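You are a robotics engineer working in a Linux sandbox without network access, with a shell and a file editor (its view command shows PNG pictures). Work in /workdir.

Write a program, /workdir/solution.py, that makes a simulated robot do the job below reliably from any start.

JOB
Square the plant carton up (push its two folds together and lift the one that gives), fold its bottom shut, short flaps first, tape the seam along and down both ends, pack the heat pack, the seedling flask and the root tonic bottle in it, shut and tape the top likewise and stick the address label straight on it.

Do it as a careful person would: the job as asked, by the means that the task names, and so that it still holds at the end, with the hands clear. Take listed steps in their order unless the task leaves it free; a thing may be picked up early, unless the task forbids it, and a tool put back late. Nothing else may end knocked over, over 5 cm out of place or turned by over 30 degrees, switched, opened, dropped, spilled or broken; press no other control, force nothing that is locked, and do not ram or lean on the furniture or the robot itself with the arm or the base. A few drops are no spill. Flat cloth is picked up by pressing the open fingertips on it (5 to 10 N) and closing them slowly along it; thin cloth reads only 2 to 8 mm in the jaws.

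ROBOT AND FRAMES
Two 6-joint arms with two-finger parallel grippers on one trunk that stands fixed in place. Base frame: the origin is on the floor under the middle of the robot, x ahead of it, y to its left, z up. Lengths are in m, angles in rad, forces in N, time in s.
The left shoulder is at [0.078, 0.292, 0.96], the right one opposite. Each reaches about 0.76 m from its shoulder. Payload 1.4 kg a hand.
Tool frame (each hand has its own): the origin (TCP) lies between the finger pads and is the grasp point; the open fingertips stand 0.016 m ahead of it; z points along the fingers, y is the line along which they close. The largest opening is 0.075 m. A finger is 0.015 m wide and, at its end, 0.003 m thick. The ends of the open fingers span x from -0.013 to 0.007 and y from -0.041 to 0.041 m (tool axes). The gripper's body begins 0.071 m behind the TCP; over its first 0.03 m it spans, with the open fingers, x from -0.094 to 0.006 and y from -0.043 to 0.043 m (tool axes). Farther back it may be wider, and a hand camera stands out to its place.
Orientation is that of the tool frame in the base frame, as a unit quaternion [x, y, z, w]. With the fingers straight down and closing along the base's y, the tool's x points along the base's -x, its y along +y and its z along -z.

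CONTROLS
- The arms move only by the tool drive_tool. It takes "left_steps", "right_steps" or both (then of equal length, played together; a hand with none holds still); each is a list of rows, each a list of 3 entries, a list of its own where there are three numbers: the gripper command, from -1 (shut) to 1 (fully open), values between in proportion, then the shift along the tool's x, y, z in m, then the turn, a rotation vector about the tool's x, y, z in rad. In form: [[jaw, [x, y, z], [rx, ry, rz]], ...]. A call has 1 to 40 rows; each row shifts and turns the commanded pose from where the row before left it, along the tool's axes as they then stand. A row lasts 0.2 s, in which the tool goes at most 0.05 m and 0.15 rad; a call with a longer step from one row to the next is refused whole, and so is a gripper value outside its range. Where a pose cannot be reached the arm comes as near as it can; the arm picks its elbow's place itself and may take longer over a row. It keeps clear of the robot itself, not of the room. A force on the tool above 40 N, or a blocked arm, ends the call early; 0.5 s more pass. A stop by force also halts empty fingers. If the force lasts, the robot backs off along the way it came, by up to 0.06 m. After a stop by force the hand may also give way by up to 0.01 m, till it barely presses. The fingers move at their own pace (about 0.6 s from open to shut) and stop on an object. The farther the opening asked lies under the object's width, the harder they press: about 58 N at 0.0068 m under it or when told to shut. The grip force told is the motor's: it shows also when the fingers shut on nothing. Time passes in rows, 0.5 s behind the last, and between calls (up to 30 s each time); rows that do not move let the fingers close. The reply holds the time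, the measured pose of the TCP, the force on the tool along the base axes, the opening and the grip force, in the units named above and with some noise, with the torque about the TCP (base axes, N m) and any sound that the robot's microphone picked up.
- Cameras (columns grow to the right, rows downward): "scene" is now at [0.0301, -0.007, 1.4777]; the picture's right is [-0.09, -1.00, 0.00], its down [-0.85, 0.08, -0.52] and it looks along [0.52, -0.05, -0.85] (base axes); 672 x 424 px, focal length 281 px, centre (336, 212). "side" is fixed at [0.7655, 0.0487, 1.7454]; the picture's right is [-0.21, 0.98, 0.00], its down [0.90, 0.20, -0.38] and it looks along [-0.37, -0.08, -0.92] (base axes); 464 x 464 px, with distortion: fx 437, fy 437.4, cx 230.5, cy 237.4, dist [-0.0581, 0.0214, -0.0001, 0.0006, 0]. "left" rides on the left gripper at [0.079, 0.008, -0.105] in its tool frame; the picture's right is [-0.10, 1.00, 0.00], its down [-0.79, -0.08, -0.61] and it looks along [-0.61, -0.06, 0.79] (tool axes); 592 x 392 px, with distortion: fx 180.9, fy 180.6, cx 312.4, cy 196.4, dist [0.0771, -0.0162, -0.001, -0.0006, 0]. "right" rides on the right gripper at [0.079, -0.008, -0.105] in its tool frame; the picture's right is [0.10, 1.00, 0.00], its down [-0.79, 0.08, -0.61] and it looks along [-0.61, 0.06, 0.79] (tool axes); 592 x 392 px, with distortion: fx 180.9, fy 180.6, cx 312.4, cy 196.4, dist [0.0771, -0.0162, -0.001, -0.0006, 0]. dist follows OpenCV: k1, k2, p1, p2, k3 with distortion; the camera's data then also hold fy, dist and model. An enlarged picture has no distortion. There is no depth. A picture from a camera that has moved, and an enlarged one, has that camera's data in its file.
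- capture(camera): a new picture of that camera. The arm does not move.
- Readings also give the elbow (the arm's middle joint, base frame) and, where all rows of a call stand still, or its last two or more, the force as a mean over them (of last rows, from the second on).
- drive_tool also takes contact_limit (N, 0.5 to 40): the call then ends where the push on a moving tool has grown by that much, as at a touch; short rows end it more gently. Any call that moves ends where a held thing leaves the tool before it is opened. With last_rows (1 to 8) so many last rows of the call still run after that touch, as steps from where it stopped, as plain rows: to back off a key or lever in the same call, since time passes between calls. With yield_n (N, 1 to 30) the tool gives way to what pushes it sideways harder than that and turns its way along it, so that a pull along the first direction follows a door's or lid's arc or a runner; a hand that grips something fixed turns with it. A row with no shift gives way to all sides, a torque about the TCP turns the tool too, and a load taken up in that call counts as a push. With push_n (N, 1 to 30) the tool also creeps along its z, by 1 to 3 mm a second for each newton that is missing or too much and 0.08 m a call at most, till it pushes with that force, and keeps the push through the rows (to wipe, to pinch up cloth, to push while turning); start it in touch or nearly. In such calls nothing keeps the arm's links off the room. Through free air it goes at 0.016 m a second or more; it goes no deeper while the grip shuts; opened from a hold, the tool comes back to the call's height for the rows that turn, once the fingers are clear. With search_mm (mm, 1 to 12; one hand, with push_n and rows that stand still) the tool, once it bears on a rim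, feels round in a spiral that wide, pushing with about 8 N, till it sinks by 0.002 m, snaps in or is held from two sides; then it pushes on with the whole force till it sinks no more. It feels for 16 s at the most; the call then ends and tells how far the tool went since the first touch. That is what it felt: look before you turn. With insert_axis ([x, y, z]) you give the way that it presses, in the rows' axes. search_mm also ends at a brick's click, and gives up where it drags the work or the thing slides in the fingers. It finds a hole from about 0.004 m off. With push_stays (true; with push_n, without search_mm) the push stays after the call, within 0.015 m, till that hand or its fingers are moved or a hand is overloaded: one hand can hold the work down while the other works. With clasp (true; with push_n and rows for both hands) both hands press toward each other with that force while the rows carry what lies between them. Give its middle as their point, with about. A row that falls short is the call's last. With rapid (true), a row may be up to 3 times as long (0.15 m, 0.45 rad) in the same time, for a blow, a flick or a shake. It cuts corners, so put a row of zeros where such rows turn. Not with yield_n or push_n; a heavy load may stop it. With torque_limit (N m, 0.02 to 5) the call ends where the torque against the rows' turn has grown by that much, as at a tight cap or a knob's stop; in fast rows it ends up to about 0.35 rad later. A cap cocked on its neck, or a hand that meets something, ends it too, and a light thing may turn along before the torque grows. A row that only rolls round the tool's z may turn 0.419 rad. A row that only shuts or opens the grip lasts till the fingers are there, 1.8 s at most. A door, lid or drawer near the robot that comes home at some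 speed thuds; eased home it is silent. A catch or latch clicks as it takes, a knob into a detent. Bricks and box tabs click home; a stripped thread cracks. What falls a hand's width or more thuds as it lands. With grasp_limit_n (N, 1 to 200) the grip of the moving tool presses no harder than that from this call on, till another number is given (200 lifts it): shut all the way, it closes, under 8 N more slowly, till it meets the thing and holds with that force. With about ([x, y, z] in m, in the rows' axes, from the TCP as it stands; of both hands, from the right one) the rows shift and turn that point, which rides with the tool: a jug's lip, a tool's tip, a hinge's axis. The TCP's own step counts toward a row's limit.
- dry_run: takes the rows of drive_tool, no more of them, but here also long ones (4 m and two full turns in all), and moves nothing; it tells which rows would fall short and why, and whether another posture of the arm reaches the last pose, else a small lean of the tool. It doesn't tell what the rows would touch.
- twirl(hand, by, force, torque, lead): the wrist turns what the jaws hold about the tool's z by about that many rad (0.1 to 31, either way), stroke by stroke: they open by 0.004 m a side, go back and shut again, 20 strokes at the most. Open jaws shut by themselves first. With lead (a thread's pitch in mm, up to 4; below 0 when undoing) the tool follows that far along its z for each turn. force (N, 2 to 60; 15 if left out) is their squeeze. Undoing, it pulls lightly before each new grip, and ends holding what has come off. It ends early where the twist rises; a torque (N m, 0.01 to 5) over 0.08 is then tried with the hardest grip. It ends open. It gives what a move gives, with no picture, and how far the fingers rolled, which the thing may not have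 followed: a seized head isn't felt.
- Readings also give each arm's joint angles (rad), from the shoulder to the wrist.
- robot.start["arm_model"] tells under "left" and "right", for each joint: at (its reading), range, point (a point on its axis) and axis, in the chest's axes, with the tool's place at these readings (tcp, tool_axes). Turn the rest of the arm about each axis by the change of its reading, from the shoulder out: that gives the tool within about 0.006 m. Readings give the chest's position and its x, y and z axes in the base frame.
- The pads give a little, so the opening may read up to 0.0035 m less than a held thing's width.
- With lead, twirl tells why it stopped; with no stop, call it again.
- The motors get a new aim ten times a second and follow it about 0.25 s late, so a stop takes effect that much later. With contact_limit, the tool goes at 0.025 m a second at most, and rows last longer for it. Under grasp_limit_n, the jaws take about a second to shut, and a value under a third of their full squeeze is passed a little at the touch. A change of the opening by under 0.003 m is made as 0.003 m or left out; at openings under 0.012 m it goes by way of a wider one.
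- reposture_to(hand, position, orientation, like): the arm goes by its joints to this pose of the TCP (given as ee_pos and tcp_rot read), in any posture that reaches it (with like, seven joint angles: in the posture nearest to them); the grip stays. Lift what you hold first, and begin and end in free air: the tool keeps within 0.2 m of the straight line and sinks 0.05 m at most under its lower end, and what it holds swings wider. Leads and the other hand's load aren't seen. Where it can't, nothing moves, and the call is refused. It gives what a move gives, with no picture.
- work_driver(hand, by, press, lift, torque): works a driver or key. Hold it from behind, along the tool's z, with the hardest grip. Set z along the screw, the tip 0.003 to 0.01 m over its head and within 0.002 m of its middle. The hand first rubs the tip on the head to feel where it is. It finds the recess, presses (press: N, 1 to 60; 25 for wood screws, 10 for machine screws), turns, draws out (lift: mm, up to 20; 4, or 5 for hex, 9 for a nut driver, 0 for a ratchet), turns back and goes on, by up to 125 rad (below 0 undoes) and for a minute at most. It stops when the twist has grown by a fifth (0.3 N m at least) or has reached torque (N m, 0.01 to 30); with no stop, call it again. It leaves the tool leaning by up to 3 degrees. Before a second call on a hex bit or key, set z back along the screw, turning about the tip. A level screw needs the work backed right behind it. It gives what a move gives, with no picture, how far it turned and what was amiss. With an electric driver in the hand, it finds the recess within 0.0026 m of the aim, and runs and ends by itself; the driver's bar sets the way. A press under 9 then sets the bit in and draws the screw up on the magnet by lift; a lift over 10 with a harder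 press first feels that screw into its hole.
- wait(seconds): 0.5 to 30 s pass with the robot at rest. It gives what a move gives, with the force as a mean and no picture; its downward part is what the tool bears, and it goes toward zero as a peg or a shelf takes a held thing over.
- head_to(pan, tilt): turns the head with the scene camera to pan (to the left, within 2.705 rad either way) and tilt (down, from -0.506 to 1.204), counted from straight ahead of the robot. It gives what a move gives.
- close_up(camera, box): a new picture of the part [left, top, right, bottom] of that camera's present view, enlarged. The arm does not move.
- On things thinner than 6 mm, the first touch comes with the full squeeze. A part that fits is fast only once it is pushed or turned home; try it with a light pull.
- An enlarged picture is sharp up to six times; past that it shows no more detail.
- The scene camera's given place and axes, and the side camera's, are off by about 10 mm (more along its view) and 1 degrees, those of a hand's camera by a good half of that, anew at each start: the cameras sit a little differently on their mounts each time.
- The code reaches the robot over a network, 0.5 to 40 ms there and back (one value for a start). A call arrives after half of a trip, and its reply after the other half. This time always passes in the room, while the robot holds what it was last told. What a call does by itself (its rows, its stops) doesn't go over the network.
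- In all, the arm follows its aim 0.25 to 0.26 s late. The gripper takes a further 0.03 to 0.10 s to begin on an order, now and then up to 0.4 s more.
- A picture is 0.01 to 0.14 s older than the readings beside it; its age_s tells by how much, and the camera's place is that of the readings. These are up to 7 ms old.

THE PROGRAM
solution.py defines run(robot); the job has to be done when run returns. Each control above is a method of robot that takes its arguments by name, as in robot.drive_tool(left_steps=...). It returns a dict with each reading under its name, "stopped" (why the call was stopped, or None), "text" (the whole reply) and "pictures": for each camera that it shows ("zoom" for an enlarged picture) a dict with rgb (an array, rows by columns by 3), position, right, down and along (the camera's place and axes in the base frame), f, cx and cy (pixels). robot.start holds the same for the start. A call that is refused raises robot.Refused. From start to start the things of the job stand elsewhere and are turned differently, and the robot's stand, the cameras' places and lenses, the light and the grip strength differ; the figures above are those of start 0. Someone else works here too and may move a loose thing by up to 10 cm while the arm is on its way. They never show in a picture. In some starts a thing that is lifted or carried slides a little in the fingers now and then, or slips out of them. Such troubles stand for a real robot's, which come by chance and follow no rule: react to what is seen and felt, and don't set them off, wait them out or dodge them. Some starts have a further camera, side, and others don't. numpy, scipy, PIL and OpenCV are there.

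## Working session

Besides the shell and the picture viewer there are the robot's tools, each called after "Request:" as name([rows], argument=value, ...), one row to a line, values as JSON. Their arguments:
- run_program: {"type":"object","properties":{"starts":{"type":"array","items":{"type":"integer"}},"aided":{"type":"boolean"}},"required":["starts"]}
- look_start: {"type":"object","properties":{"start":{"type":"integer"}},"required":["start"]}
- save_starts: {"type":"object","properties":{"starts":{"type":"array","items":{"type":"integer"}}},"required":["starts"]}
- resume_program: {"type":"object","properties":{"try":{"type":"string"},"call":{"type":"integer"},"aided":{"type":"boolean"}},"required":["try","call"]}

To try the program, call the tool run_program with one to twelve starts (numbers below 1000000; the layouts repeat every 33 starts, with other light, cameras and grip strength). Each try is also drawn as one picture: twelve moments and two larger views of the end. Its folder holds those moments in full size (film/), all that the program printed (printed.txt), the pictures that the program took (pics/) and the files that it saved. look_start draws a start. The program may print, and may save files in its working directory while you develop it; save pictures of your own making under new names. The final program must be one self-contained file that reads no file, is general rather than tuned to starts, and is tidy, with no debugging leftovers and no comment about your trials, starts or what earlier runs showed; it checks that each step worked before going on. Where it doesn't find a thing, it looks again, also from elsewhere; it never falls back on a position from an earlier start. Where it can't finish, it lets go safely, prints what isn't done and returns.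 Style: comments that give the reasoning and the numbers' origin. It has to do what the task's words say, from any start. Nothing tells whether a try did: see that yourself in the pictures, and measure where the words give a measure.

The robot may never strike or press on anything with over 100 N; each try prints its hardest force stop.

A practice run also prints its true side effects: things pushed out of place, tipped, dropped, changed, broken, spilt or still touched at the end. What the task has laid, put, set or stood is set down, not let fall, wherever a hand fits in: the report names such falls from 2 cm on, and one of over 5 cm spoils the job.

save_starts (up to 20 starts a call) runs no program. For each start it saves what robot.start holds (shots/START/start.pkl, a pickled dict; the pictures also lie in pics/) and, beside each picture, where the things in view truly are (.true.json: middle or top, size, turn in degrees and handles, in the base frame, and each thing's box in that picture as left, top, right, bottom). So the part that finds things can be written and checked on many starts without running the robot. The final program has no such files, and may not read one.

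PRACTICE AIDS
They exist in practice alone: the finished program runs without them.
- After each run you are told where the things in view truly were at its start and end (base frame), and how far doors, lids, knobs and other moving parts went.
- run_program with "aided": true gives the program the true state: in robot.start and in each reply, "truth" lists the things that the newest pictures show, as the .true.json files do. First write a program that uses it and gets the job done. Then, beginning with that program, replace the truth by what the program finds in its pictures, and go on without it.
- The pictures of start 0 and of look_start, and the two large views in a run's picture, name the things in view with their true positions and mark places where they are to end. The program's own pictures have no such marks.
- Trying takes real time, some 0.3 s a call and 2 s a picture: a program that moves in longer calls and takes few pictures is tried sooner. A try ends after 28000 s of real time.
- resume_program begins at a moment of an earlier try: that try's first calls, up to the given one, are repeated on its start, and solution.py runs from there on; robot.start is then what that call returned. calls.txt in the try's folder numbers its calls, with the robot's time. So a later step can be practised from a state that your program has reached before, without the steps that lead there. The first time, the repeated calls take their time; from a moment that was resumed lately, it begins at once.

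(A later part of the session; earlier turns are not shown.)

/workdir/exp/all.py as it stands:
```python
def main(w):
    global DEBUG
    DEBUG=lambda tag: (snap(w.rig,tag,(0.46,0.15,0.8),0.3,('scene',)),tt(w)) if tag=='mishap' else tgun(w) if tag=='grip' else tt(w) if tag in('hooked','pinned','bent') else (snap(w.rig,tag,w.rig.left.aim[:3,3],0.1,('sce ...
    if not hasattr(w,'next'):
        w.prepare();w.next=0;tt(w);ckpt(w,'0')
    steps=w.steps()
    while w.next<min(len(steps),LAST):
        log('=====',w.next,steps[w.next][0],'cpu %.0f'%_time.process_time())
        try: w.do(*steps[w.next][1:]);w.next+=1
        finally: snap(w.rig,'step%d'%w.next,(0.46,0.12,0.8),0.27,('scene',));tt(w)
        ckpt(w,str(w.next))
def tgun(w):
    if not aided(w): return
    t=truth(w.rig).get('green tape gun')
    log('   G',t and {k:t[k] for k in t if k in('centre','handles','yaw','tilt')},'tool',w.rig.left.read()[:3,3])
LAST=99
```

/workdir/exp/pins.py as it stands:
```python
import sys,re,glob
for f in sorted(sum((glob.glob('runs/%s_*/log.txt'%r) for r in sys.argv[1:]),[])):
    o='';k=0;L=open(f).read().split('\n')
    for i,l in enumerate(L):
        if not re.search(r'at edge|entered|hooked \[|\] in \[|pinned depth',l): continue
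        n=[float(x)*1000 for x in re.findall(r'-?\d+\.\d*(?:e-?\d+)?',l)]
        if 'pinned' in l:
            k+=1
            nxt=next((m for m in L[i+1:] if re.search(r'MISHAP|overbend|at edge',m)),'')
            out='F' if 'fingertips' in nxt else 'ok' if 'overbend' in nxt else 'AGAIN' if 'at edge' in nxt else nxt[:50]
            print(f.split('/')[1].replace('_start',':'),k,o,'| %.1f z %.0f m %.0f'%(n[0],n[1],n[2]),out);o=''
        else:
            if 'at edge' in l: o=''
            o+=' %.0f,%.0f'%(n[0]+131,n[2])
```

Request:
run_program(starts=[275,276,281,282], aided=true)

```text
start 275: the program ran to its end; ended at 1410 s after 846 calls; force stops 0; side effects: none; picture: runs/154_start275/film.png
truly, at the start (base frame, m): heat pack middle [0.628, 0.355, 0.751], turned -3.0 degrees; plant carton inside top [0.476, 0.17, 0.818], turned -90.0 degrees; seedling flask middle [0.397, 0.357, 0.779], turned -26.0 degrees; root tonic bottle middle [0.544, 0.311, 0.781], turned -164.0 degrees; address label middle [0.563, -0.21, 0.815], turned -90.0 degrees; plant carton left bottom flap middle [0.436, 0.205, 0.748], turned to 0.0 degrees (shut 90.0, open 0.0); plant carton back bottom flap middle [0.432, 0.02, 0.751], turned to 0.0 degrees (shut 90.0, open 0.0); plant carton front bottom flap middle [0.432, 0.17, 0.742], turned to 0.0 degrees (shut 90.0, open 0.0); plant carton left wall middle [0.526, 0.205, 0.748], turned to 2.0 degrees (shut 90.0, open 0.0); plant carton back wall middle [0.526, 0.02, 0.751], turned to 178.0 degrees (shut 90.0, open 0.0); plant carton left top flap middle [0.616, 0.205, 0.748], turned to 0.0 degrees (shut 90.0, open 0.0); plant carton front top flap middle [0.62, 0.17, 0.742], turned to 0.0 degrees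 (shut 90.0, open 0.0); plant carton back top flap middle [0.62, 0.02, 0.751], turned to 0.0 degrees (shut 90.0, open 0.0); green tape gun middle [0.557, 0.479, 0.769], turned 2.0 degrees; label feeder middle [0.589, -0.21, 0.777], turned -90.0 degrees
truly, at the end (base frame, m): plant carton middle [0.499, -0.022, 0.797], turned -149.0 degrees; heat pack middle [0.399, 0.027, 0.758], turned -147.0 degrees; plant carton inside top [0.459, 0.044, 0.748], turned -149.0 degrees; seedling flask middle [0.489, 0.01, 0.783], turned 131.0 degrees; root tonic bottle middle [0.455, 0.08, 0.784], turned 70.0 degrees; address label middle [0.443, 0.077, 0.855], turned -60.0 degrees; parts block middle [0.458, -0.72, 0.748], turned -90.0 degrees; level float middle [0.458, -0.763, 0.789], turned -90.0 degrees; level tube middle [0.458, -0.812, 0.78], turned -90.0 degrees; green tape gun middle [0.549, 0.478, 0.769], turned 2.0 degrees; pot deck middle [0.568, -0.495, 0.754], turned -2.0 degrees
truly, parts that move: plant carton left bottom flap turns from 90 (shut) to 0 (open) degrees: 0 at the start, 0 to 152.9 on the way, 89.7 at the end; plant carton back bottom flap turns from 90 (shut) to 0 (open) degrees: 0 at the start, -21.1 to 90.4 on the way, 90 at the end; plant carton front bottom flap turns from 90 (shut) to 0 (open) degrees: 0 at the start, -1.5 to 90.4 on the way, 90 at the end; plant carton left wall turns from 90 (shut) to 0 (open) degrees: 2 at the start, 2 to 135 on the way, 90.8 at the end; plant carton back wall turns from 90 (shut) to 0 (open) degrees: 178 at the start, 45 to 178 on the way, 89.2 at the end; plant carton left top flap turns from 90 (shut) to 0 (open) degrees: 0 at the start, -0.6 to 150 on the way, 90.9 at the end; plant carton front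 top flap turns from 90 (shut) to 0 (open) degrees: 0 at the start, -1.4 to 90.4 on the way, 90.4 at the end; plant carton back top flap turns from 90 (shut) to 0 (open) degrees: 0 at the start, -1.2 to 90.4 on the way, 90.4 at the end

start 276: the program ran to its end; ended at 1381 s after 814 calls; force stops 0; side effects: none; picture: runs/154_start276/film.png
truly, at the start (base frame, m): plant carton middle [0.47, 0.02, 0.742], turned -82.0 degrees; heat pack middle [0.687, 0.204, 0.751], turned 0.0 degrees; plant carton inside top [0.421, 0.013, 0.818], turned -82.0 degrees; seedling flask middle [0.551, 0.207, 0.779], turned 179.0 degrees; root tonic bottle middle [0.665, 0.104, 0.781], turned -103.0 degrees; address label middle [0.44, -0.321, 0.815], turned -109.0 degrees; plant carton back bottom flap middle [0.398, -0.142, 0.751], turned to 0.0 degrees (shut 90.0, open 0.0); plant carton front bottom flap middle [0.377, 0.007, 0.742], turned to 0.0 degrees (shut 90.0, open 0.0); plant carton left bottom flap middle [0.376, 0.042, 0.748], turned to 0.0 degrees (shut 90.0, open 0.0); plant carton back wall middle [0.491, -0.129, 0.751], turned to 178.0 degrees (shut 90.0, open 0.0); plant carton left wall middle [0.466, 0.054, 0.748], turned to 2.0 degrees (shut 90.0, open 0.0); label feeder middle [0.464, -0.33, 0.777], turned -109.0 degrees; plant carton back top flap middle [0.584, -0.116, 0.751], turned to 0.0 degrees (shut 90.0, open 0.0); plant carton front top flap middle [0.563, 0.032, 0.742], turned to 0.0 degrees (shut 90.0, open 0.0); plant carton left top flap middle [0.555, 0.067, 0.748], turned to 0.0 degrees (shut 90.0, open 0.0); green tape gun middle [0.573, 0.32, 0.769], turned 0.0 degrees
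truly, at the end (base frame, m): plant carton middle [0.488, -0.019, 0.797], turned -150.0 degrees; heat pack middle [0.387, 0.029, 0.758], turned -147.0 degrees; plant carton inside top [0.449, 0.047, 0.748], turned -150.0 degrees; seedling flask middle [0.47, 0.018, 0.783], turned -48.0 degrees; root tonic bottle middle [0.439, 0.088, 0.784], turned -158.0 degrees; address label middle [0.432, 0.079, 0.855], turned -60.0 degrees; label feeder middle [0.464, -0.33, 0.777], turned -109.0 degrees; pot deck middle [0.568, -0.645, 0.754], turned -2.0 degrees
truly, parts that move: plant carton back bottom flap turns from 90 (shut) to 0 (open) degrees: 0 at the start, -23.7 to 90.5 on the way, 90 at the end; plant carton front bottom flap turns from 90 (shut) to 0 (open) degrees: 0 at the start, -0.7 to 90.5 on the way, 90 at the end; plant carton left bottom flap turns from 90 (shut) to 0 (open) degrees: 0 at the start, 0 to 156.8 on the way, 90.1 at the end; plant carton back wall turns from 90 (shut) to 0 (open) degrees: 178 at the start, 45 to 178 on the way, 90.5 at the end; plant carton left wall turns from 90 (shut) to 0 (open) degrees: 2 at the start, 2 to 135 on the way, 89.5 at the end; plant carton back top flap turns from 90 (shut) to 0 (open) degrees: 0 at the start, -1.1 to 90.5 on the way, 90.5 at the end; plant carton front top flap turns from 90 (shut) to 0 (open) degrees: 0 at the start, -1.1 to 90.5 on the way, 90.4 at the end; plant carton left top flap turns from 90 (shut) to 0 (open) degrees: 0 at the start, 0 to 155.9 on the way, 93.6 at the end

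start 281: the program ran to its end; ended at 1340 s after 814 calls; force stops 0; side effects: none; picture: runs/154_start281/film.png
truly, at the start (base frame, m): plant carton middle [0.467, 0.049, 0.742], turned -86.0 degrees; heat pack middle [0.593, 0.217, 0.751], turned 60.0 degrees; plant carton inside top [0.418, 0.046, 0.818], turned -86.0 degrees; seedling flask middle [0.442, 0.234, 0.779], turned 173.0 degrees; root tonic bottle middle [0.711, 0.214, 0.781], turned 143.0 degrees; address label middle [0.585, -0.263, 0.815], turned -128.0 degrees; plant carton back bottom flap middle [0.383, -0.106, 0.751], turned to 0.0 degrees (shut 90.0, open 0.0); plant carton left bottom flap middle [0.375, 0.079, 0.748], turned to 0.0 degrees (shut 90.0, open 0.0); plant carton front bottom flap middle [0.374, 0.044, 0.742], turned to 0.0 degrees (shut 90.0, open 0.0); plant carton left wall middle [0.465, 0.085, 0.748], turned to 2.0 degrees (shut 90.0, open 0.0); plant carton back wall middle [0.477, -0.1, 0.751], turned to 178.0 degrees (shut 90.0, open 0.0); green tape gun middle [0.517, 0.37, 0.769], turned 1.0 degrees; plant carton left top flap middle [0.555, 0.09, 0.748], turned to 0.0 degrees (shut 90.0, open 0.0); plant carton back top flap middle [0.57, -0.094, 0.751], turned to 0.0 degrees (shut 90.0, open 0.0); plant carton front top flap middle [0.561, 0.055, 0.742], turned to 0.0 degrees (shut 90.0, open 0.0)
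truly, at the end (base frame, m): plant carton middle [0.484, -0.016, 0.797], turned -151.0 degrees; heat pack middle [0.395, 0.042, 0.758], turned -151.0 degrees; plant carton inside top [0.446, 0.051, 0.748], turned -151.0 degrees; seedling flask middle [0.471, 0.016, 0.783], turned -48.0 degrees; root tonic bottle middle [0.447, 0.09, 0.784], turned 47.0 degrees; address label middle [0.433, 0.084, 0.855], turned -61.0 degrees; pot deck middle [0.518, -0.595, 0.754], turned -2.0 degrees; parts block middle [0.408, -0.82, 0.748], turned -90.0 degrees; green tape gun middle [0.509, 0.371, 0.769], turned 1.0 degrees
truly, parts that move: plant carton back bottom flap turns from 90 (shut) to 0 (open) degrees: 0 at the start, -19.7 to 90.4 on the way, 90 at the end; plant carton left bottom flap turns from 90 (shut) to 0 (open) degrees: 0 at the start, 0 to 155.3 on the way, 89.7 at the end; plant carton front bottom flap turns from 90 (shut) to 0 (open) degrees: 0 at the start, -0.4 to 90.4 on the way, 90 at the end; plant carton left wall turns from 90 (shut) to 0 (open) degrees: 2 at the start, 2 to 135 on the way, 91.5 at the end; plant carton back wall turns from 90 (shut) to 0 (open) degrees: 178 at the start, 45 to 178 on the way, 88.5 at the end; plant carton left top flap turns from 90 (shut) to 0 (open) degrees: 0 at the start, -1 to 155.4 on the way, 91.1 at the end; plant carton back top flap turns from 90 (shut) to 0 (open) degrees: 0 at the start, -1.2 to 90.4 on the way, 90.3 at the end; plant carton front top flap turns from 90 (shut) to 0 (open) degrees: 0 at the start, -2.2 to 90.4 on the way, 90.3 at the end

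start 282: the program ran to its end; ended at 835 s after 630 calls; force stops 0; side effects: mo carton front bottom is still touched; picture: runs/154_start282/film.png
truly, at the start (base frame, m): heat pack middle [0.587, 0.308, 0.751], turned -7.0 degrees; plant carton inside top [0.426, 0.137, 0.818], turned -100.0 degrees; seedling flask middle [0.386, 0.306, 0.779], turned 151.0 degrees; root tonic bottle middle [0.68, 0.108, 0.781], turned -26.0 degrees; address label middle [0.424, -0.217, 0.815], turned -93.0 degrees; plant carton left bottom flap middle [0.392, 0.179, 0.748], turned to 0.0 degrees (shut 90.0, open 0.0); plant carton front bottom flap middle [0.382, 0.146, 0.742], turned to 0.0 degrees (shut 90.0, open 0.0); label feeder middle [0.45, -0.219, 0.777], turned -93.0 degrees; plant carton left wall middle [0.481, 0.163, 0.748], turned to 2.0 degrees (shut 90.0, open 0.0); plant carton back bottom flap middle [0.355, -0.002, 0.751], turned to 0.0 degrees (shut 90.0, open 0.0); pot deck middle [0.518, -0.545, 0.754], turned -2.0 degrees; green tape gun middle [0.499, 0.428, 0.769], turned -2.0 degrees; plant carton left top flap middle [0.569, 0.147, 0.748], turned to 0.0 degrees (shut 90.0, open 0.0); plant carton right bottom flap middle [0.352, -0.037, 0.744], turned to -0.0 degrees (shut 90.0, open 0.0); plant carton front top flap middle [0.567, 0.111, 0.742], turned to 0.0 degrees (shut 90.0, open 0.0); plant carton back wall middle [0.447, -0.019, 0.751], turned to 178.0 degrees (shut 90.0, open 0.0)
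truly, at the end (base frame, m): heat pack middle [0.554, 0.431, 0.751], turned 15.0 degrees; plant carton inside top [0.472, 0.201, 0.819], turned -86.0 degrees; seedling flask middle [0.339, 0.433, 0.779], turned -176.0 degrees; root tonic bottle middle [0.443, 0.435, 0.781], turned 13.0 degrees; address label middle [0.424, -0.217, 0.815], turned -93.0 degrees; plant carton back bottom flap middle [0.439, 0.048, 0.756], turned to -7.1 degrees (shut 90.0, open 0.0); plant carton front bottom flap middle [0.428, 0.198, 0.742], turned to -0.1 degrees (shut 90.0, open 0.0); plant carton right bottom flap middle [0.446, 0.013, 0.744], turned to -0.1 degrees (shut 90.0, open 0.0); plant carton left bottom flap middle [0.429, 0.233, 0.748], turned to 0.2 degrees (shut 90.0, open 0.0); plant carton back wall middle [0.533, 0.055, 0.751], turned to 178.0 degrees (shut 90.0, open 0.0); plant carton right wall middle [0.535, 0.02, 0.744], turned to 2.0 degrees (shut 90.0, open 0.0); plant carton left wall middle [0.519, 0.24, 0.748], turned to 2.0 degrees (shut 90.0, open 0.0); plant carton back top flap middle [0.626, 0.062, 0.751], turned to -0.0 degrees (shut 90.0, open 0.0); plant carton front top flap middle [0.615, 0.211, 0.742], turned to 0.5 degrees (shut 90.0, open 0.0); plant carton left top flap middle [0.609, 0.246, 0.748], turned to -0.2 degrees (shut 90.0, open 0.0); label feeder middle [0.45, -0.219, 0.777], turned -93.0 degrees
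truly, parts that move: plant carton left bottom flap turns from 90 (shut) to 0 (open) degrees: 0 at the start, -0.3 to 0.4 on the way, 0.2 at the end; plant carton front bottom flap turns from 90 (shut) to 0 (open) degrees: 0 at the start, -1.5 to 0.7 on the way, -0.1 at the end; plant carton left wall turns from 90 (shut) to 0 (open) degrees: 2 at the start, 2 to 3.7 on the way, 2 at the end; plant carton back bottom flap turns from 90 (shut) to 0 (open) degrees: 0 at the start, -20.1 to 0.6 on the way, -7.1 at the end; plant carton left top flap turns from 90 (shut) to 0 (open) degrees: 0 at the start, -0.2 to 0 on the way, -0.2 at the end; plant carton right bottom flap turns from 90 (shut) to 0 (open) degrees: -0 at the start, -0.1 to 0.5 on the way, -0.1 at the end; plant carton front top flap turns from 90 (shut) to 0 (open) degrees: 0 at the start, 0 to 0.6 on the way, 0.5 at the end; plant carton back wall turns from 90 (shut) to 0 (open) degrees: 178 at the start, 176.3 to 178 on the way, 178 at the end
EXC <run_path>.Mishap: the fingertips did not get into the carton
```

```bash
cd /workdir; ./dg 154 | cut -c1-200 | head -40; sed -n 1,215p src/h_square.py
```

```text
start275: 
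   S16  !! call 673 drive_tool row 2 (left hand): the held thing left the too | [673] MISHAP row 2 (left hand): the held thing left the tool; the comm

start276: 
   S13  !! call 609 drive_tool row 3 (left hand): the held thing left the too

start281: 
start282: 
   S2 [271] MISHAP the fingertips did not get into the carton++++++



# ------------------------------------------------------------ squaring it up

FLAT_ANGLE = rad(2)
ENTRY_X = 0.374         # from here on the left wrist clears the platform with the fingers as low as 33 degrees
OVERBEND = rad(137)     # as far as the walls go
TIP_MIDDLE = vec(0.002, 0, TIP)
OUTER_TIP = vec(0.002, -MAX_OPENING / 2, TIP)       # the tip of the right hand's right finger
UPPER_EDGE = vec(0.002, 0.003, TIP)                 # of the shut fingertips
LOWER_EDGE = vec(0.002, -0.003, TIP)
PIN = 18
SET_TIME = 6            # s that a crease is held bent, for it takes its set slowly
LEANS = np.radians((35, 27, 20, 12))                # the more the lifting finger leans, the less it needs friction


def rest_angle(bent):
    """Where the walls come to rest after they were bent this far."""
    return bent - rad(44) - rad(11) * math.cos(bent - rad(44))


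def lifting_pose(C, angle, lean, pitch, off=0.0, x=-0.11):
    """The right hand with its outer finger against the right fold, as the right wall stands at this angle.

    The fold rests on the pad at first, the tip just under it; later the tip bears on the wall's face.
    """
    s = min(1.0, angle / rad(50))
    reach = 0.148 + off - (0.005 * math.tan(lean)) * (1 - s) - 0.008 * s
    lean += s * (LEANS[0] - lean)
    point = (x, -0.035 - reach * math.cos(angle) - 0.003 * math.sin(angle), 0.002 + reach * math.sin(angle) * (1 - 0.2 * (1 - s)))
    return tip_pose(apply(C, point), C[:3, :3] @ rot(EY, -pitch + s * (pitch - 0.2)) @ rot(EX, lean) @ frame(-UP, EY), OUTER_TIP)


class Squaring(Turning):
    """The steps that turn the flat carton into a square tube."""

    def flat_goal(self, now):
        """Where the flat carton leaves room for both hands, with a free way there."""
        others = [t for name, t in self.things.items() if name not in ("carton", *ITEMS)]
        prints = [t.shell([0], 8) for name, t in self.things.items() if name in ("feeder", "gun")]
        far = max(self.table_edge + 0.395, corners(flat_pose(*now), FLAT_HALF)[:, 0].max())
        hand = hand_balls(MAX_OPENING)

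        def gaps(place):
            return vec(*(Thing(flat_pose(*place), (*FLAT_HALF, 1.0)).gap(balls) for balls in prints))

        need = np.minimum(gaps(now), 0.012)

        def cost(goal):
            way = np.array([gaps(now + s * (goal - now)) for s in (0.25, 0.5, 0.75, 1.0)])
            C = flat_pose(*goal)
            room = clearance(placed_balls(lifting_pose(C, 0.0, LEANS[-1], 0.6, 0.012), hand), others)
            return -(0.08 * abs(goal[2] - 0.05) + 0.05 * np.linalg.norm(goal[:2] - now[:2]) + 0.1 * abs(goal[1])
                     + 5 * max(0, ENTRY_X - (goal[0] - FLAT_HALF[0] * math.cos(goal[2])))
                     + 5 * max(0, corners(C, FLAT_HALF)[:, 0].max() - far) + 0.3 * max(0, goal[0] - 0.515)
                     + 5 * np.maximum(need - way.min(0), 0).sum() + 2 * max(0, 0.01 - room) + 0.3 * max(0, 0.035 - room))

        steps = [(0.02, 0, 0), (0, 0.02, 0), (0, 0, 0.1), (0, 0.02, 0.1), (0, 0.02, -0.1), (0.02, 0, 0.1), (0.02, 0, -0.1)]
        return max((climb(cost, (max(now[0], 0.505), now[1], yaw), steps, 4) for yaw in (0.05, now[2])), key=lambda r: r[1])[0]

    def slide_flat(self, goal):
        """Both hands press their shut fingertips on the flat carton and draw it along."""
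        now, arms = self.carton.as_flat(), self.rig.arms
        way = [now] + line(now, flat_pose(*goal), 0.012, 0.05)
        spots = ([vec(-0.07, 0.135, FLAT_TOP - 0.003)], [vec(-0.07, y, FLAT_TOP) for y in (-0.025, -0.08)])
        options = {arm: [[tip_pose(apply(C, spot), rot(UP, -heading * SIDE[arm.hand]) @ rot(EY, -lean) @ frame(-UP, EY)) for C in way]
                         for lean in (0.4, 0.55, 0.7) for heading in (0.55, 0.8, 0.3) for spot in own] for arm, own in zip(arms, spots)}
        *chosen, _ = self.best_ways({arm: [[shifted(path[0], 0.06 * UP), path[0], path[-1]] for path in paths] for arm, paths in options.items()},
                                       [lying(C, 0.0) for C in (now, now, way[-1])], dict.fromkeys(arms, 0.0), 0.008)
        note("slide flat", chosen, _)
        holds = {arm: options[arm][i] for arm, i in zip(arms, chosen)}
        for arm, path in holds.items():
            arm.jaw, arm.push_at = SHUT, TIP_MIDDLE
            self.travel(arm, shifted(path[0], 0.06 * UP))
        self.check_carton()
        self.rig.move_both(*(path[0] for path in holds.values()), step=0.02)
        self.rig.move_both(*(arm.aim for arm in arms), pushes=(-7 * UP, -7 * UP))
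        drags = [2 * unit((path[-1] - path[0])[:3, 3]) - 7 * UP for path in holds.values()]
        self.rig.play({arm: path[1:] for arm, path in holds.items()}, {arm: [drag] * (len(way) - 1) for arm, drag in zip(arms, drags)})
        behind = [np.clip((arm.aim - arm.read())[:3, 3], -0.015, 0.015) * (1, 1, 0) for arm in arms]
        note("behind", behind)
        self.rig.move_both(*(shifted(arm.aim, d) for arm, d in zip(arms, behind)), step=0.005, pushes=drags)
        self.rig.move_both(*(path[-1] for path in holds.values()))
        self.rig.move_both(*(shifted(arm.aim, 0.06 * UP) for arm in arms))
        self.set_carton(lying(way[-1], FLAT_ANGLE))

    def lay_flat_carton(self):
        for slides_left in (3, 2, 1, 0):
            self.park()
            now = see_flat(self.eyes)[0]
            if now is None:
                raise Mishap("the flat carton is not to be seen")
            self.set_carton(lying(flat_pose(*now), FLAT_ANGLE))
            goal = self.flat_goal(now)
            note("flat", now, goal)
            if not slides_left or np.all(np.abs(goal - now) < (0.006, 0.015, 0.08)):
                return
            self.slide_flat(goal)

    def plan_lift(self, C, beside):
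        """The right hand's lean and pitch with most room at the fold, of those that keep off the left arm; and that room."""
        right, best = self.rig.right, (-1.0, None)
        for lift in [(lean, pitch) for lean in LEANS for pitch in (0.2, 0.4, 0.6)]:
            room = min(0.008, self.gap(right, lifting_pose(C, 0.0, *lift, 0.012), ("table", "carton", "arm"), MAX_OPENING))
            if room > best[0] and all(balls_gap(self.balls(right, lifting_pose(C, rad(a), *lift), MAX_OPENING), beside) > 0.002
                                      for a in (0, 15, 30, 50, 90, 135)):
                best = (room, lift)
        return best

    def entry_axes(self, C):
        """The left hand's axes, as low as may be, that leave both hands room to work."""
        left, best = self.rig.left, (-0.005, None)
        for pitch, heading in ((p, h) for p in np.radians(np.arange(32, 60, 2)) for h in (-0.2, -0.1, 0.0, 0.1, 0.2)):
            R = rot(UP, heading) @ rot(EY, pitch) @ frame(EX, UP)
            T = tip_pose(apply(C, (-FLAT_HALF[0] - 0.006, 0, 0.005)), R, UPPER_EDGE)
            if self.gap(left, T, ("table", "carton", "arm"), 0.0) > 0.008:
                room = self.plan_lift(C, self.balls(left, shifted(T, 0.02 * C[:3, 0]), 0.0))[0]
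                if room > best[0] + 0.004:
                    best = (room, R)
                if room > 0.004:
                    break
        if best[1] is None:
            raise Mishap("the hands find no room at the flat carton")
        return best[1]

    def pin_lower_layer(self, R):
        """Slip the left fingertips in between the two layers and press the lower one on the table.

        Without that the stiff creases keep the carton flat, and it would rise as one with the lifted fold.
        The tips grip too well to wedge their way in. So they first hook the upper flap and bend it up as
        far as it goes, by 20 degrees, of which it keeps 7: a gap that they pass freely.
        """
        left, right = self.rig.arms
        C = self.carton.as_flat()
        X = C[:3, 0]
        left.jaw, right.jaw = SHUT, OPEN
        left.push_at, right.push_at = UPPER_EDGE, TIP_MIDDLE

        def tips(depth, z):
            return tip_pose(apply(C, (depth - FLAT_HALF[0], 0, z)), R, UPPER_EDGE)

        steady = max((tip_pose(apply(C, (0.0, -0.02, FLAT_TOP)), rot(UP, heading) @ rot(EY, -lean) @ frame(-UP, EY))
                      for heading in (1.3, 1.1, 0.9) for lean in (0.55, 0.7)),
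                     key=lambda T: min(right.margin(shifted(T, 0.05 * UP)), 0.15))
        self.travel(left, tips(-0.006, 0.05))
        self.travel(right, shifted(steady, 0.05 * UP))
        self.check_carton()
        right.move(steady, step=0.02)
        right.move(steady, push=-17 * UP - 3 * X)
        for _ in range(3):
            for z, step in ((0.012, 0.015), (0.0055, 0.003)):
                left.move(tips(-0.006, z), step=step)
                left.settle(0.0007)
            note("at edge", apply(inv(C) @ left.read(), UPPER_EDGE))
            if apply(inv(C) @ left.read(), UPPER_EDGE)[2] < 0.0078:
                break
            C = shifted(C, -0.005 * X)      # the tips stand on the flap, so its edge is nearer than it looked
            left.restart()
            left.move(tips(-0.001, 0.025), tips(-0.006, 0.025))
        left.move(tips(0.003, 0.0055), step=0.002, push=3 * X)
        note("entered", apply(inv(C) @ left.read(), UPPER_EDGE))
        left.move(tips(0.005, 0.012), step=0.003, push=4 * X + 3.5 * UP)
        for z in (0.04, 0.044, 0.048, 0.052):
            left.move(tips(0.011, z), step=0.003, push=left.push)
            if apply(left.read(), UPPER_EDGE)[2] > TABLE + 0.034:
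                break
        self.rig.call("wait", seconds=3)
        note("hooked", apply(inv(C) @ left.read(), UPPER_EDGE))
        if DEBUG: DEBUG("hooked")
        left.move(tips(-0.004, 0.03), step=0.004)
        left.move(tips(-0.006, 0.013), step=0.005)
        left.settle(0.001)
        left.move(tips(0.006, 0.012), tips(0.017, 0.011), step=0.003)
        note("in", apply(inv(C) @ left.read(), UPPER_EDGE))
        left.push_at = LOWER_EDGE
        left.move(tips(0.015, 0.008), step=0.001, push=-PIN * UP + X)
        right.move(right.aim)
        right.move_by(0.05 * UP)
        self.park(right)
        view = self.eyes.close(corners(C, FLAT_HALF), margin=0.1)
        seen = flat_pose(*fit_flat(view, vec(*C[:2, 3], yaw_of(C)), ~covered(view, self.hiding(), 0.015)))
        self.set_carton(lying(seen, FLAT_ANGLE))
        x, _, z = apply(inv(seen) @ left.read(), LOWER_EDGE)
        note("pinned depth %.4f z %.4f" % (x + FLAT_HALF[0], z), apart(C, seen))
        if DEBUG: DEBUG("pinned")
        if x + FLAT_HALF[0] < 0.001 or z > 0.004:      # pressed hard, the tips read 6 mm lower than they are
            raise Mishap("the fingertips did not get into the carton")

    def open_carton(self):
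        """Lift the right fold, pressing it toward the left one, and bend the walls up."""
        (left, right), C = self.rig.arms, self.carton.as_flat()
        room, lift = self.plan_lift(C, self.balls(left))
        note("lift", room, lift)
        if room < -0.005:
            raise Mishap("the right hand finds no room at the fold")
        right.push_at = OUTER_TIP
        beside = lifting_pose(C, 0.0, *lift, 0.01)
        self.travel(right, shifted(beside, 0.09 * UP))
        right.move(shifted(beside, 0.01 * UP))
        right.settle()
        right.move(beside, step=0.004)
        right.move(lifting_pose(C, 0.0, *lift), step=0.003, push=6 * C[:3, 1])
        self.bend_walls(C, lift, 0.0, rad(97))

    def bend_walls(self, C, lift, start, end):
        """Turn the right wall from start to end, follow it back as it springs, and take both hands off."""
        (left, right), Y = self.rig.arms, C[:3, 1]
        angles = np.linspace(start, end, math.ceil((end - start) / rad(3)) + 1)[1:]
        # The creases yield at about 3 N across the wall; a squeeze keeps the fold from slipping off the pad.
        self.rig.play({right: [lifting_pose(C, a, *lift) for a in angles]},
                      {right: [3 * (UP * math.cos(a) + Y * math.sin(a)) + 6 * Y * max(0, math.cos(a)) ** 4 for a in angles]})
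        self.rig.call("wait", seconds=SET_TIME)
        if DEBUG: DEBUG("bent")
        rest = rest_angle(end)
        right.move(*(lifting_pose(C, a, *lift) for a in np.linspace(end, rest + rad(5), 11)))
```

```bash
cd /workdir && grep -n "at edge\|entered\|hooked\|\] in \|pinned\|MISHAP\|\] flat\|scene \[\|calibration" runs/154_start282/log.txt | cut -d: -f2- | cut -c1-130 | head -44; ls runs/154_start282 | grep -v "^v_\|^ck" | head -30 | tr '\n' ' '; for r in runs/154_start275 runs/154_start281; do grep "at edge\|entered\|hooked\|\] in \|pinned" $r/log.txt | cut -c1-100; done
```

```text
[44] calibration [0.3 0.2 0.4 0.4 0.3 0.3 0.6 0.3 0.2 0.2 0.2 0.2 0.4 0.2 0.5 0.3 0.3]
[44] scene [ 0.0005 -0.0005 -0.0055 -0.0098 -0.0131  0.0045] [ 0.4528  0.0455 -0.1905]
[90] see heat pack scene [0.5813 0.2953] 174.8815777236847 share 0.84 moved 0.0002
[91] see flask scene [0.3805 0.2967] -6.949729356158363 share 1.00 moved 0.0001
[92] see bottle scene [0.6702 0.0966] 4.791021162458 share 0.91 moved 0.0001
[93] see label scene [ 0.4152 -0.2253] -3.9925772072834116 share 0.98 moved 0.0000
[119] see heat pack scene [0.5814 0.2953] 174.86461823216388 share 0.83 moved 0.0002
[120] see bottle scene [0.6701 0.0966] 4.642511467384567 share 0.91 moved 0.0001
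[121] see label scene [ 0.4151 -0.2253] -3.9966714029680706 share 0.98 moved 0.0000
[122] see flask scene [0.3347 0.4227] -0.9972960501410177 share 0.97 moved 0.0079
[148] see bottle scene [0.6701 0.0966] 4.998617764596743 share 0.91 moved 0.0001
[149] see label scene [ 0.4151 -0.2253] -3.9787550122892195 share 0.98 moved 0.0000
[150] see flask scene [0.3345 0.4228] -8.62589651163308 share 0.97 moved 0.0002
[151] see heat pack scene [0.5486 0.4186] 16.66140204289885 share 0.79 moved 0.0084
[183] see label scene [ 0.4152 -0.2253] -3.9804761459253792 share 0.98 moved 0.0000
[184] see flask scene [0.3346 0.4229] -5.737580223203953 share 1.00 moved 0.0001
[185] see heat pack scene [0.5487 0.4185] 16.73632322964124 share 0.78 moved 0.0001
[186] see bottle scene [0.4367 0.4222] -8.137523934496661 share 0.91 moved 0.0100
[188] see label scene [ 0.4152 -0.2253] -3.9817148574261387 share 0.98 moved 0.0000
[189] see flask scene [0.3345 0.4227] -8.633778585897897 share 0.97 moved 0.0002
[190] see heat pack scene [0.5487 0.4185] 16.690759135329696 share 0.78 moved 0.0000
[191] see bottle scene [0.4366 0.422 ] 9.908143651080886 share 0.90 moved 0.0002
[194] flat [ 0.4528  0.0456 -0.1907] [0.505  0.1181 0.05  ]
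[207] flat [ 0.4966  0.1061 -0.0514] [0.505  0.1186 0.05  ]
[220] flat [ 0.4971  0.1073 -0.0428] [0.505  0.1173 0.05  ]
[233] flat [ 0.5019  0.1115 -0.0468] [0.505 0.119 0.05 ]
[245] at edge [-0.1343 -0.0013  0.0135]
[254] at edge [-0.1369 -0.0006  0.006 ]
[255] entered [-0.1283 -0.0015  0.0087]
[259] hooked [-0.1229  0.0006  0.0372]
[266] in [-0.1222  0.0018  0.0102]
[271] pinned depth -0.0057 z -0.0003 (np.float64(0.008932516135028535), np.float64(0.004335545500964973))
[271] MISHAP the fingertips did not get into the carton
[278] see label scene [ 0.4151 -0.2253] -3.9833274827501826 share 0.98 moved 0.0000
[279] see flask scene [0.3346 0.4228] -1.6809088834466712 share 0.97 moved 0.0002
[280] see heat pack scene [0.5486 0.4185] 16.661702035139406 share 0.77 moved 0.0001
[281] see bottle scene [0.4367 0.4221] 11.850150849692277 share 0.91 moved 0.0001
[283] flat [ 0.517   0.1127 -0.0348] [0.5145 0.1177 0.05  ]
[296] flat [0.5127 0.116  0.0166] [0.5127 0.1185 0.05  ]
[311] at edge [-0.1353 -0.0009  0.0109]
[322] at edge [-0.1359  0.0001  0.0071]
[323] entered [-0.129  -0.0012  0.0075]
[327] hooked [-0.1219  0.0004  0.0351]
[333] in [-0.12   -0.0003  0.0113]
calls.txt film film.png log.txt pics printed.txt rec.pkl s_094_step1.png s_192_step2.png s_272_mishap.png s_339_mishap.png s_403_mishap.png s_454_mishap.png s_506_mishap.png s_567_mishap.png s_629_mishap.png s_630_step2.png solution.py [213] at edge [-0.1352 -0.0037  0.0069]
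[214] entered [-0.1273 -0.0031  0.0061]
[218] hooked [-0.1214 -0.0021  0.0354]
[222] in [-0.1184 -0.0012  0.0079]
[227] pinned depth 0.0063 z -0.0045 (np.float64(0.0005638763078757057), np.float64(0.001347258462129
[213] at edge [-0.1367 -0.003   0.0057]
[214] entered [-0.1329 -0.0025  0.0052]
[219] hooked [-0.1249 -0.0011  0.0361]
[223] in [-0.1213 -0.0008  0.0082]
[228] pinned depth 0.0025 z -0.0010 (np.float64(0.002077342102328092), np.float64(0.0019586258694567
```

```bash
cd /workdir && grep "at edge\|entered\|hooked\|\] in \|pinned" runs/154_start282/log.txt | cut -c1-90 | sed 's/np.float64//g' | tail -28; ./rc 154 282 256 271 left | cut -c1-170; python3 exp/pins.py 2>&1 | tail -5 | cut -c1-300; grep -n "def DEBUG\|def dbg" -A14 exp/all.py dev*.py 2>/dev/null | cut -c1-220 | head -30
```

```text
[387] entered [-0.1304  0.0009  0.0077]
[391] hooked [-0.1229  0.0037  0.036 ]
[397] in [-0.1208  0.0019  0.0114]
[402] pinned depth -0.0002 z 0.0003 ((0.005209287669179003), (0.008106
[426] at edge [-0.1334 -0.0015  0.0149]
[437] at edge [-0.1362 -0.0023  0.0064]
[438] entered [-0.1325 -0.0002  0.0084]
[441] hooked [-0.1217  0.0078  0.0342]
[448] in [-0.1226 -0.0007  0.0101]
[453] pinned depth -0.0029 z -0.0001 ((0.006567803910638006), (0.07132
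[477] at edge [-0.1352 -0.0017  0.0157]
[488] at edge [-0.1357 -0.0015  0.0078]
[489] entered [-0.1314  0.0006  0.0099]
[493] hooked [-0.1245  0.0034  0.0338]
[500] in [-0.1228 -0.0011  0.0116]
[505] pinned depth -0.0022 z 0.0008 ((0.0060981752925915065), (0.02576
[542] at edge [-0.1352 -0.0004  0.0146]
[552] at edge [-0.1369 -0.0004  0.0061]
[553] entered [-0.1308  0.0011  0.0073]
[556] hooked [-0.122   0.003   0.0346]
[561] in [-0.1202  0.0002  0.0104]
[566] pinned depth 0.0005 z -0.0006 ((0.005524043982299724), (0.005508
[603] at edge [-0.1351 -0.001   0.0132]
[614] at edge [-0.1366 -0.0005  0.0062]
[615] entered [-0.1297 -0.0001  0.0078]
[619] hooked [-0.1218  0.0012  0.0351]
[623] in [-0.1202 -0.0003  0.0112]
[628] pinned depth 0.0005 z 0.0001 ((0.005166662048231577), (0.0029443
256 drive_ 3 aim [0.357 0.113 0.759] told [0.364 0.099 0.763] read [0.357 0.104 0.77 ] q [ 1.    0.69  2.36 -0.47  2.44 -0.65] F [-5. -1. -5.] op 0.000 
257 drive_ 10 aim [0.363 0.112 0.787] told [0.372 0.1   0.787] read [0.361 0.104 0.791] q [ 0.98  0.59  2.37 -0.38  2.4  -0.67] F [-4. -1. -8.] op 0.000 
258 drive_ 2 aim [0.363 0.112 0.791] told [0.379 0.097 0.818] read [0.361 0.104 0.794] q [ 0.98  0.58  2.36 -0.36  2.4  -0.67] F [-2.  0. -8.] op 0.000 
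259 wait - aim [0.363 0.112 0.791] told [0.378 0.099 0.821] read [0.361 0.104 0.794] q [ 0.98  0.58  2.36 -0.36  2.4  -0.67] F [-3.  0. -8.] op 0.000 
260 drive_ 6 aim [0.348 0.113 0.777] told [0.378 0.099 0.821] read [0.347 0.103 0.785] q [ 1.02  0.61  2.39 -0.39  2.44 -0.61] F [2. 0. 2.] op 0.000 
261 drive_ 4 aim [0.346 0.113 0.76 ] told [0.346 0.108 0.782] read [0.346 0.103 0.769] q [ 1.03  0.67  2.38 -0.43  2.44 -0.6 ] F [-1.  3.  3.] op 0.000 
262 drive_ 1 aim [0.346 0.113 0.76 ] told [0.347 0.102 0.767] read [0.345 0.103 0.768] q [ 1.03  0.68  2.39 -0.46  2.44 -0.61] F [ 2. -1.  2.] op 0.000 
263 drive_ 1 aim [0.346 0.113 0.76 ] told [0.344 0.108 0.765] read [0.347 0.105 0.768] q [ 1.02  0.68  2.38 -0.45  2.44 -0.61] F [-1.  2. -2.] op 0.000 
264 drive_ 1 aim [0.346 0.113 0.76 ] told [0.35  0.104 0.772] read [0.347 0.102 0.769] q [ 1.03  0.68  2.39 -0.47  2.44 -0.61] F [ 2. -1. -2.] op 0.000 
265 drive_ 1 aim [0.346 0.113 0.76 ] told [0.346 0.104 0.771] read [0.345 0.106 0.767] q [ 1.02  0.68  2.39 -0.44  2.44 -0.6 ] F [ 1.  0. -3.] op 0.000 
266 drive_ 9 aim [0.369 0.112 0.758] told [0.348 0.103 0.77 ] read [0.362 0.105 0.766] q [ 0.98  0.7   2.36 -0.48  2.42 -0.68] F [-8.  4.  8.] op 0.000 
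267 drive_ 4 aim [0.367 0.112 0.755] told [0.372 0.103 0.765] read [0.359 0.1   0.761] q [ 0.99  0.72  2.36 -0.51  2.4  -0.67] F [-6. -2. 21.] op 0.000 
268 drive_ - aim [0.367 0.112 0.755] told [0.333 0.117 0.71 ] read [0.359 0.1   0.761] q [ 0.99  0.72  2.36 -0.51  2.4  -0.67] F [-6. -1. 19.] op 0.000 
269 drive_ - aim [0.367 0.112 0.755] told [0.333 0.117 0.71 ] read [0.359 0.1   0.761] q [ 0.99  0.72  2.36 -0.51  2.4  -0.67] F [-6. -1. 20.] op 0.000 
270 drive_ - aim [0.367 0.112 0.755] told [0.333 0.117 0.71 ] read [0.359 0.1   0.761] q [ 0.99  0.72  2.36 -0.51  2.4  -0.67] F [-5. -1. 18.] op 0.000 
271 close_ - aim [0.367 0.112 0.755] told [0.333 0.117 0.71 ] read [0.359 0.1   0.761] q [ 0.99  0.72  2.36 -0.51  2.4  -0.67] F [-5. -1. 18.] op 0.000 
```

```bash
cd /workdir && cat exp/all.py | cut -c1-240; cat exp/pins.py | cut -c1-240; grep -h "pinned depth" runs/1[345][0-9]_*/log.txt | sed 's/np.float64//g' | awk '{printf "%s/%s/%s ", $4*1000, $6*1000, substr($7,3,5)*1000}'; ./mont 3 330 runs/154_start282/s_272_mishap.png runs/154_start282/s_454_mishap.png runs/154_start282/s_567_mishap.png
```

```text
def main(w):
    global DEBUG
    DEBUG=lambda tag: (snap(w.rig,tag,(0.46,0.15,0.8),0.3,('scene',)),tt(w)) if tag=='mishap' else tgun(w) if tag=='grip' else tt(w) if tag in('hooked','pinned','bent') else (snap(w.rig,tag,w.rig.left.aim[:3,3],0.1,('scene',)),tt(w)) if tag
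    if not hasattr(w,'next'):
        w.prepare();w.next=0;tt(w);ckpt(w,'0')
    steps=w.steps()
    while w.next<min(len(steps),LAST):
        log('=====',w.next,steps[w.next][0],'cpu %.0f'%_time.process_time())
        try: w.do(*steps[w.next][1:]);w.next+=1
        finally: snap(w.rig,'step%d'%w.next,(0.46,0.12,0.8),0.27,('scene',));tt(w)
        ckpt(w,str(w.next))
def tgun(w):
    if not aided(w): return
    t=truth(w.rig).get('green tape gun')
    log('   G',t and {k:t[k] for k in t if k in('centre','handles','yaw','tilt')},'tool',w.rig.left.read()[:3,3])
LAST=99
import sys,re,glob
for f in sorted(sum((glob.glob('runs/%s_*/log.txt'%r) for r in sys.argv[1:]),[])):
    o='';k=0;L=open(f).read().split('\n')
    for i,l in enumerate(L):
        if not re.search(r'at edge|entered|hooked \[|\] in \[|pinned depth',l): continue
        n=[float(x)*1000 for x in re.findall(r'-?\d+\.\d*(?:e-?\d+)?',l)]
        if 'pinned' in l:
            k+=1
            nxt=next((m for m in L[i+1:] if re.search(r'MISHAP|overbend|at edge',m)),'')
            out='F' if 'fingertips' in nxt else 'ok' if 'overbend' in nxt else 'AGAIN' if 'at edge' in nxt else nxt[:50]
            print(f.split('/')[1].replace('_start',':'),k,o,'| %.1f z %.0f m %.0f'%(n[0],n[1],n[2]),out);o=''
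        else:
            if 'at edge' in l: o=''
            o+=' %.0f,%.0f'%(n[0]+131,n[2])
6.8/-3/0 7.2/-2.5/2 2.7/-3.7/0 5.2/0/2 5.4/-1.4/0 6.3/-2.4/0 4.7/-1.8/2 3.6/-1.8/0 3.5/-5.1/0 2.6/-2.5/2 3.7/-4.8/0 6.4/-4.6/0 4/-1.7/0 4.8/-1.3/0 7.8/-2.5/0 8.3/-1.8/0 3/-1.5/2 5/-2.5/0 0.7/-3.7/3 1.6/-4.4/7 7.6/-4.4/2 5.6/-0.5/0 5.8/-4.6/2 3.2/-3.1/2 7.2/-2.9/0 4.8/-1.5/0 -1.4/-1.3/1 -2.1/-0.7/2 4.5/-1.2/0 2/-3.4/0 14.2/4.5/6 3.7/-2.6/2 4.5/-6.2/1 1.6/-2.5/0 0.8/-1.9/4 9.4/-2.3/1 6/-2.5/0 4.7/-2/0 1.3/0.3/1 11.5/0.6/6 7.3/-2.2/0 3.4/-1.4/0 0.1/-1/1 4.5/-0.9/1 6.3/-4.5/0 6.7/-2.1/0 2.5/-1/2 -5.7/-0.3/8 -1/0.6/6 -0.2/0.3/5 -2.9/-0.1/6 -2.2/0.8/6 0.5/-0.6/5 0.5/0.1/5 
```

View /tmp/a.png

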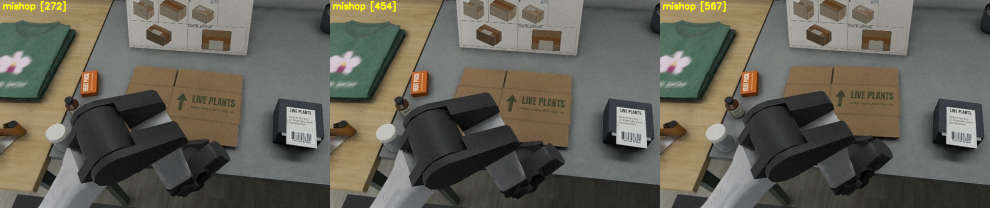

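```bash
cd /workdir && sed -n 215,275p src/h_square.py; ls runs/153_start282/film | tr '\n' ' '; ls runs/153_start282/pics | grep png | sed -n '60,400p' | tr '\n' ' ' | sed 's/.png//g; s/_zoom/z/g; s/_scene/S/g; s/_left/L/g; s/_right/R/g'
```

```text
        right.move(*(lifting_pose(C, a, *lift) for a in np.linspace(end, rest + rad(5), 11)))
        right.move(shifted(right.aim, -0.04 * Y), shifted(right.aim, -0.06 * Y + 0.05 * UP), step=0.015)
        left.move(left.aim)
        out = -FLAT_HALF[0] - 0.008 - apply(inv(C) @ left.aim, LOWER_EDGE)[0]
        left.move(shifted(left.aim, 0.012 * UP), shifted(left.aim, 0.03 * UP + out * C[:3, 0]), step=0.015)
        self.set_carton(lying(C, rest), lying(C, max(start, FLAT_ANGLE)))

    def plan_overbend(self, carton):
        """The room counts that for the next step too, which saves a push."""
        (left, right), C, angles = self.rig.arms, carton.as_flat(), np.linspace(carton.angle, OVERBEND, 4)
        pins = [tip_pose(apply(C, (x, y, BOARD)), rot(UP, heading) @ rot(EY, pitch) @ frame(EX, UP), LOWER_EDGE)
                for x in (-0.10, -0.11) for y in (0.07, 0.09, 0.11) for pitch in np.radians((34, 42, 50)) for heading in (0, -0.3, 0.3)]
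        lifts = [(lean, pitch, 0.0, x) for x in (-0.01, -0.04, -0.08) for lean in LEANS[:2] for pitch in (0.2, 0.5)]
        i, k, room = self.best_ways({left: [[T] * 4 for T in pins], right: [[lifting_pose(C, a, *lift) for a in angles] for lift in lifts]},
                                    [lying(C, a) for a in angles], {left: 0.0, right: MAX_OPENING}, 0.012)
        note("overbend", carton.T[:2, 3], i, k, room)
        if room > 0.002:        # it cannot exceed the board's thickness
            room = self.plan_turn(0, self.spot(FOLDING_SPOT), lying(C, math.pi / 2))[0]
        items = np.vstack([self.things[name].shell() for name in ITEMS])
        room = min(room, *(lying(C, a).gaps(items).min() - 0.008 for a in np.linspace(math.pi / 2, OVERBEND, 6)))
        return room, pins[i], lifts[k]

    def overbend(self):
        """Pin the floor of the half-open tube and bend the walls on past square, as far as they spring back."""
        _, pin, lift = self.with_room(self.plan_overbend)
        (left, right), C, angle = self.rig.arms, self.carton.as_flat(), self.carton.angle
        X, Y = C[:3, 0], C[:3, 1]
        left.jaw, right.jaw, left.push_at, right.push_at = SHUT, OPEN, LOWER_EDGE, OUTER_TIP
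        beside = shifted(lifting_pose(C, angle, *lift), -0.02 * Y)
        self.travel(right, shifted(beside, 0.04 * UP - 0.02 * Y))
        self.travel(left, shifted(pin, 0.035 * UP - 0.04 * X))
        left.move(shifted(pin, 0.014 * UP - 0.03 * X), shifted(pin, 0.014 * UP), pin, step=0.015)
        left.move(left.aim, push=-14 * UP)
        right.move(beside, step=0.015)
        self.bend_walls(C, lift, angle, OVERBEND)

    def square_up(self):
        for _ in range(5):
            if self.carton.angle > rad(25):
                break
            self.lay_flat_carton()
            self.pin_lower_layer(self.entry_axes(self.carton.as_flat()))
            self.open_carton()
            self.park(self.rig.right, self.rig.left)
            self.see_carton(shear=True)
        else:
            raise Mishap("the carton does not open")
        for _ in range(5):
            self.overbend()
            self.park(self.rig.right, self.rig.left)
            self.see_carton(shear=True)
            if self.carton.angle > rad(86):
                return
        raise Mishap("the carton does not stay square")
00_0s.png 01_52s.png 02_85s.png 03_144s.png 04_226s.png 05_309s.png 06_404s.png 07_508s.png 08_632s.png 09_718s.png 10_860s.png 11_981s.png 112L 114L 132z 133z 134z 135z 136z 139L 142L 159z 160z 161z 162z 163z 168L 172L 191z 192z 193z 194z 195z 196z 197z 198z 199z 200z 201S 202z 205z 216S 217z 220z 231S 232z 235z 245S 246z 249z 286z 291z 292z 293z 294z 295z 296S 297z 300z 336z 342z 343z 344z 345z 346z 347S 348z 351z 361S 362z 365z 403z 419z 422z 432z 448z 449z 451z 462z 463z 464z 465z 466z 467z 468z 469S 470z 473z 484z 485z 486z 487z 488z 489S 490z 501S 502z 505z 514S 515z 518z 527S 528z 531z 577z 582z 583z 584z 585z 586z 587S 588z 591z 626z 632z 633z 634z 635z 636z 637S 638z 641z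 682z 688L 690L 
```

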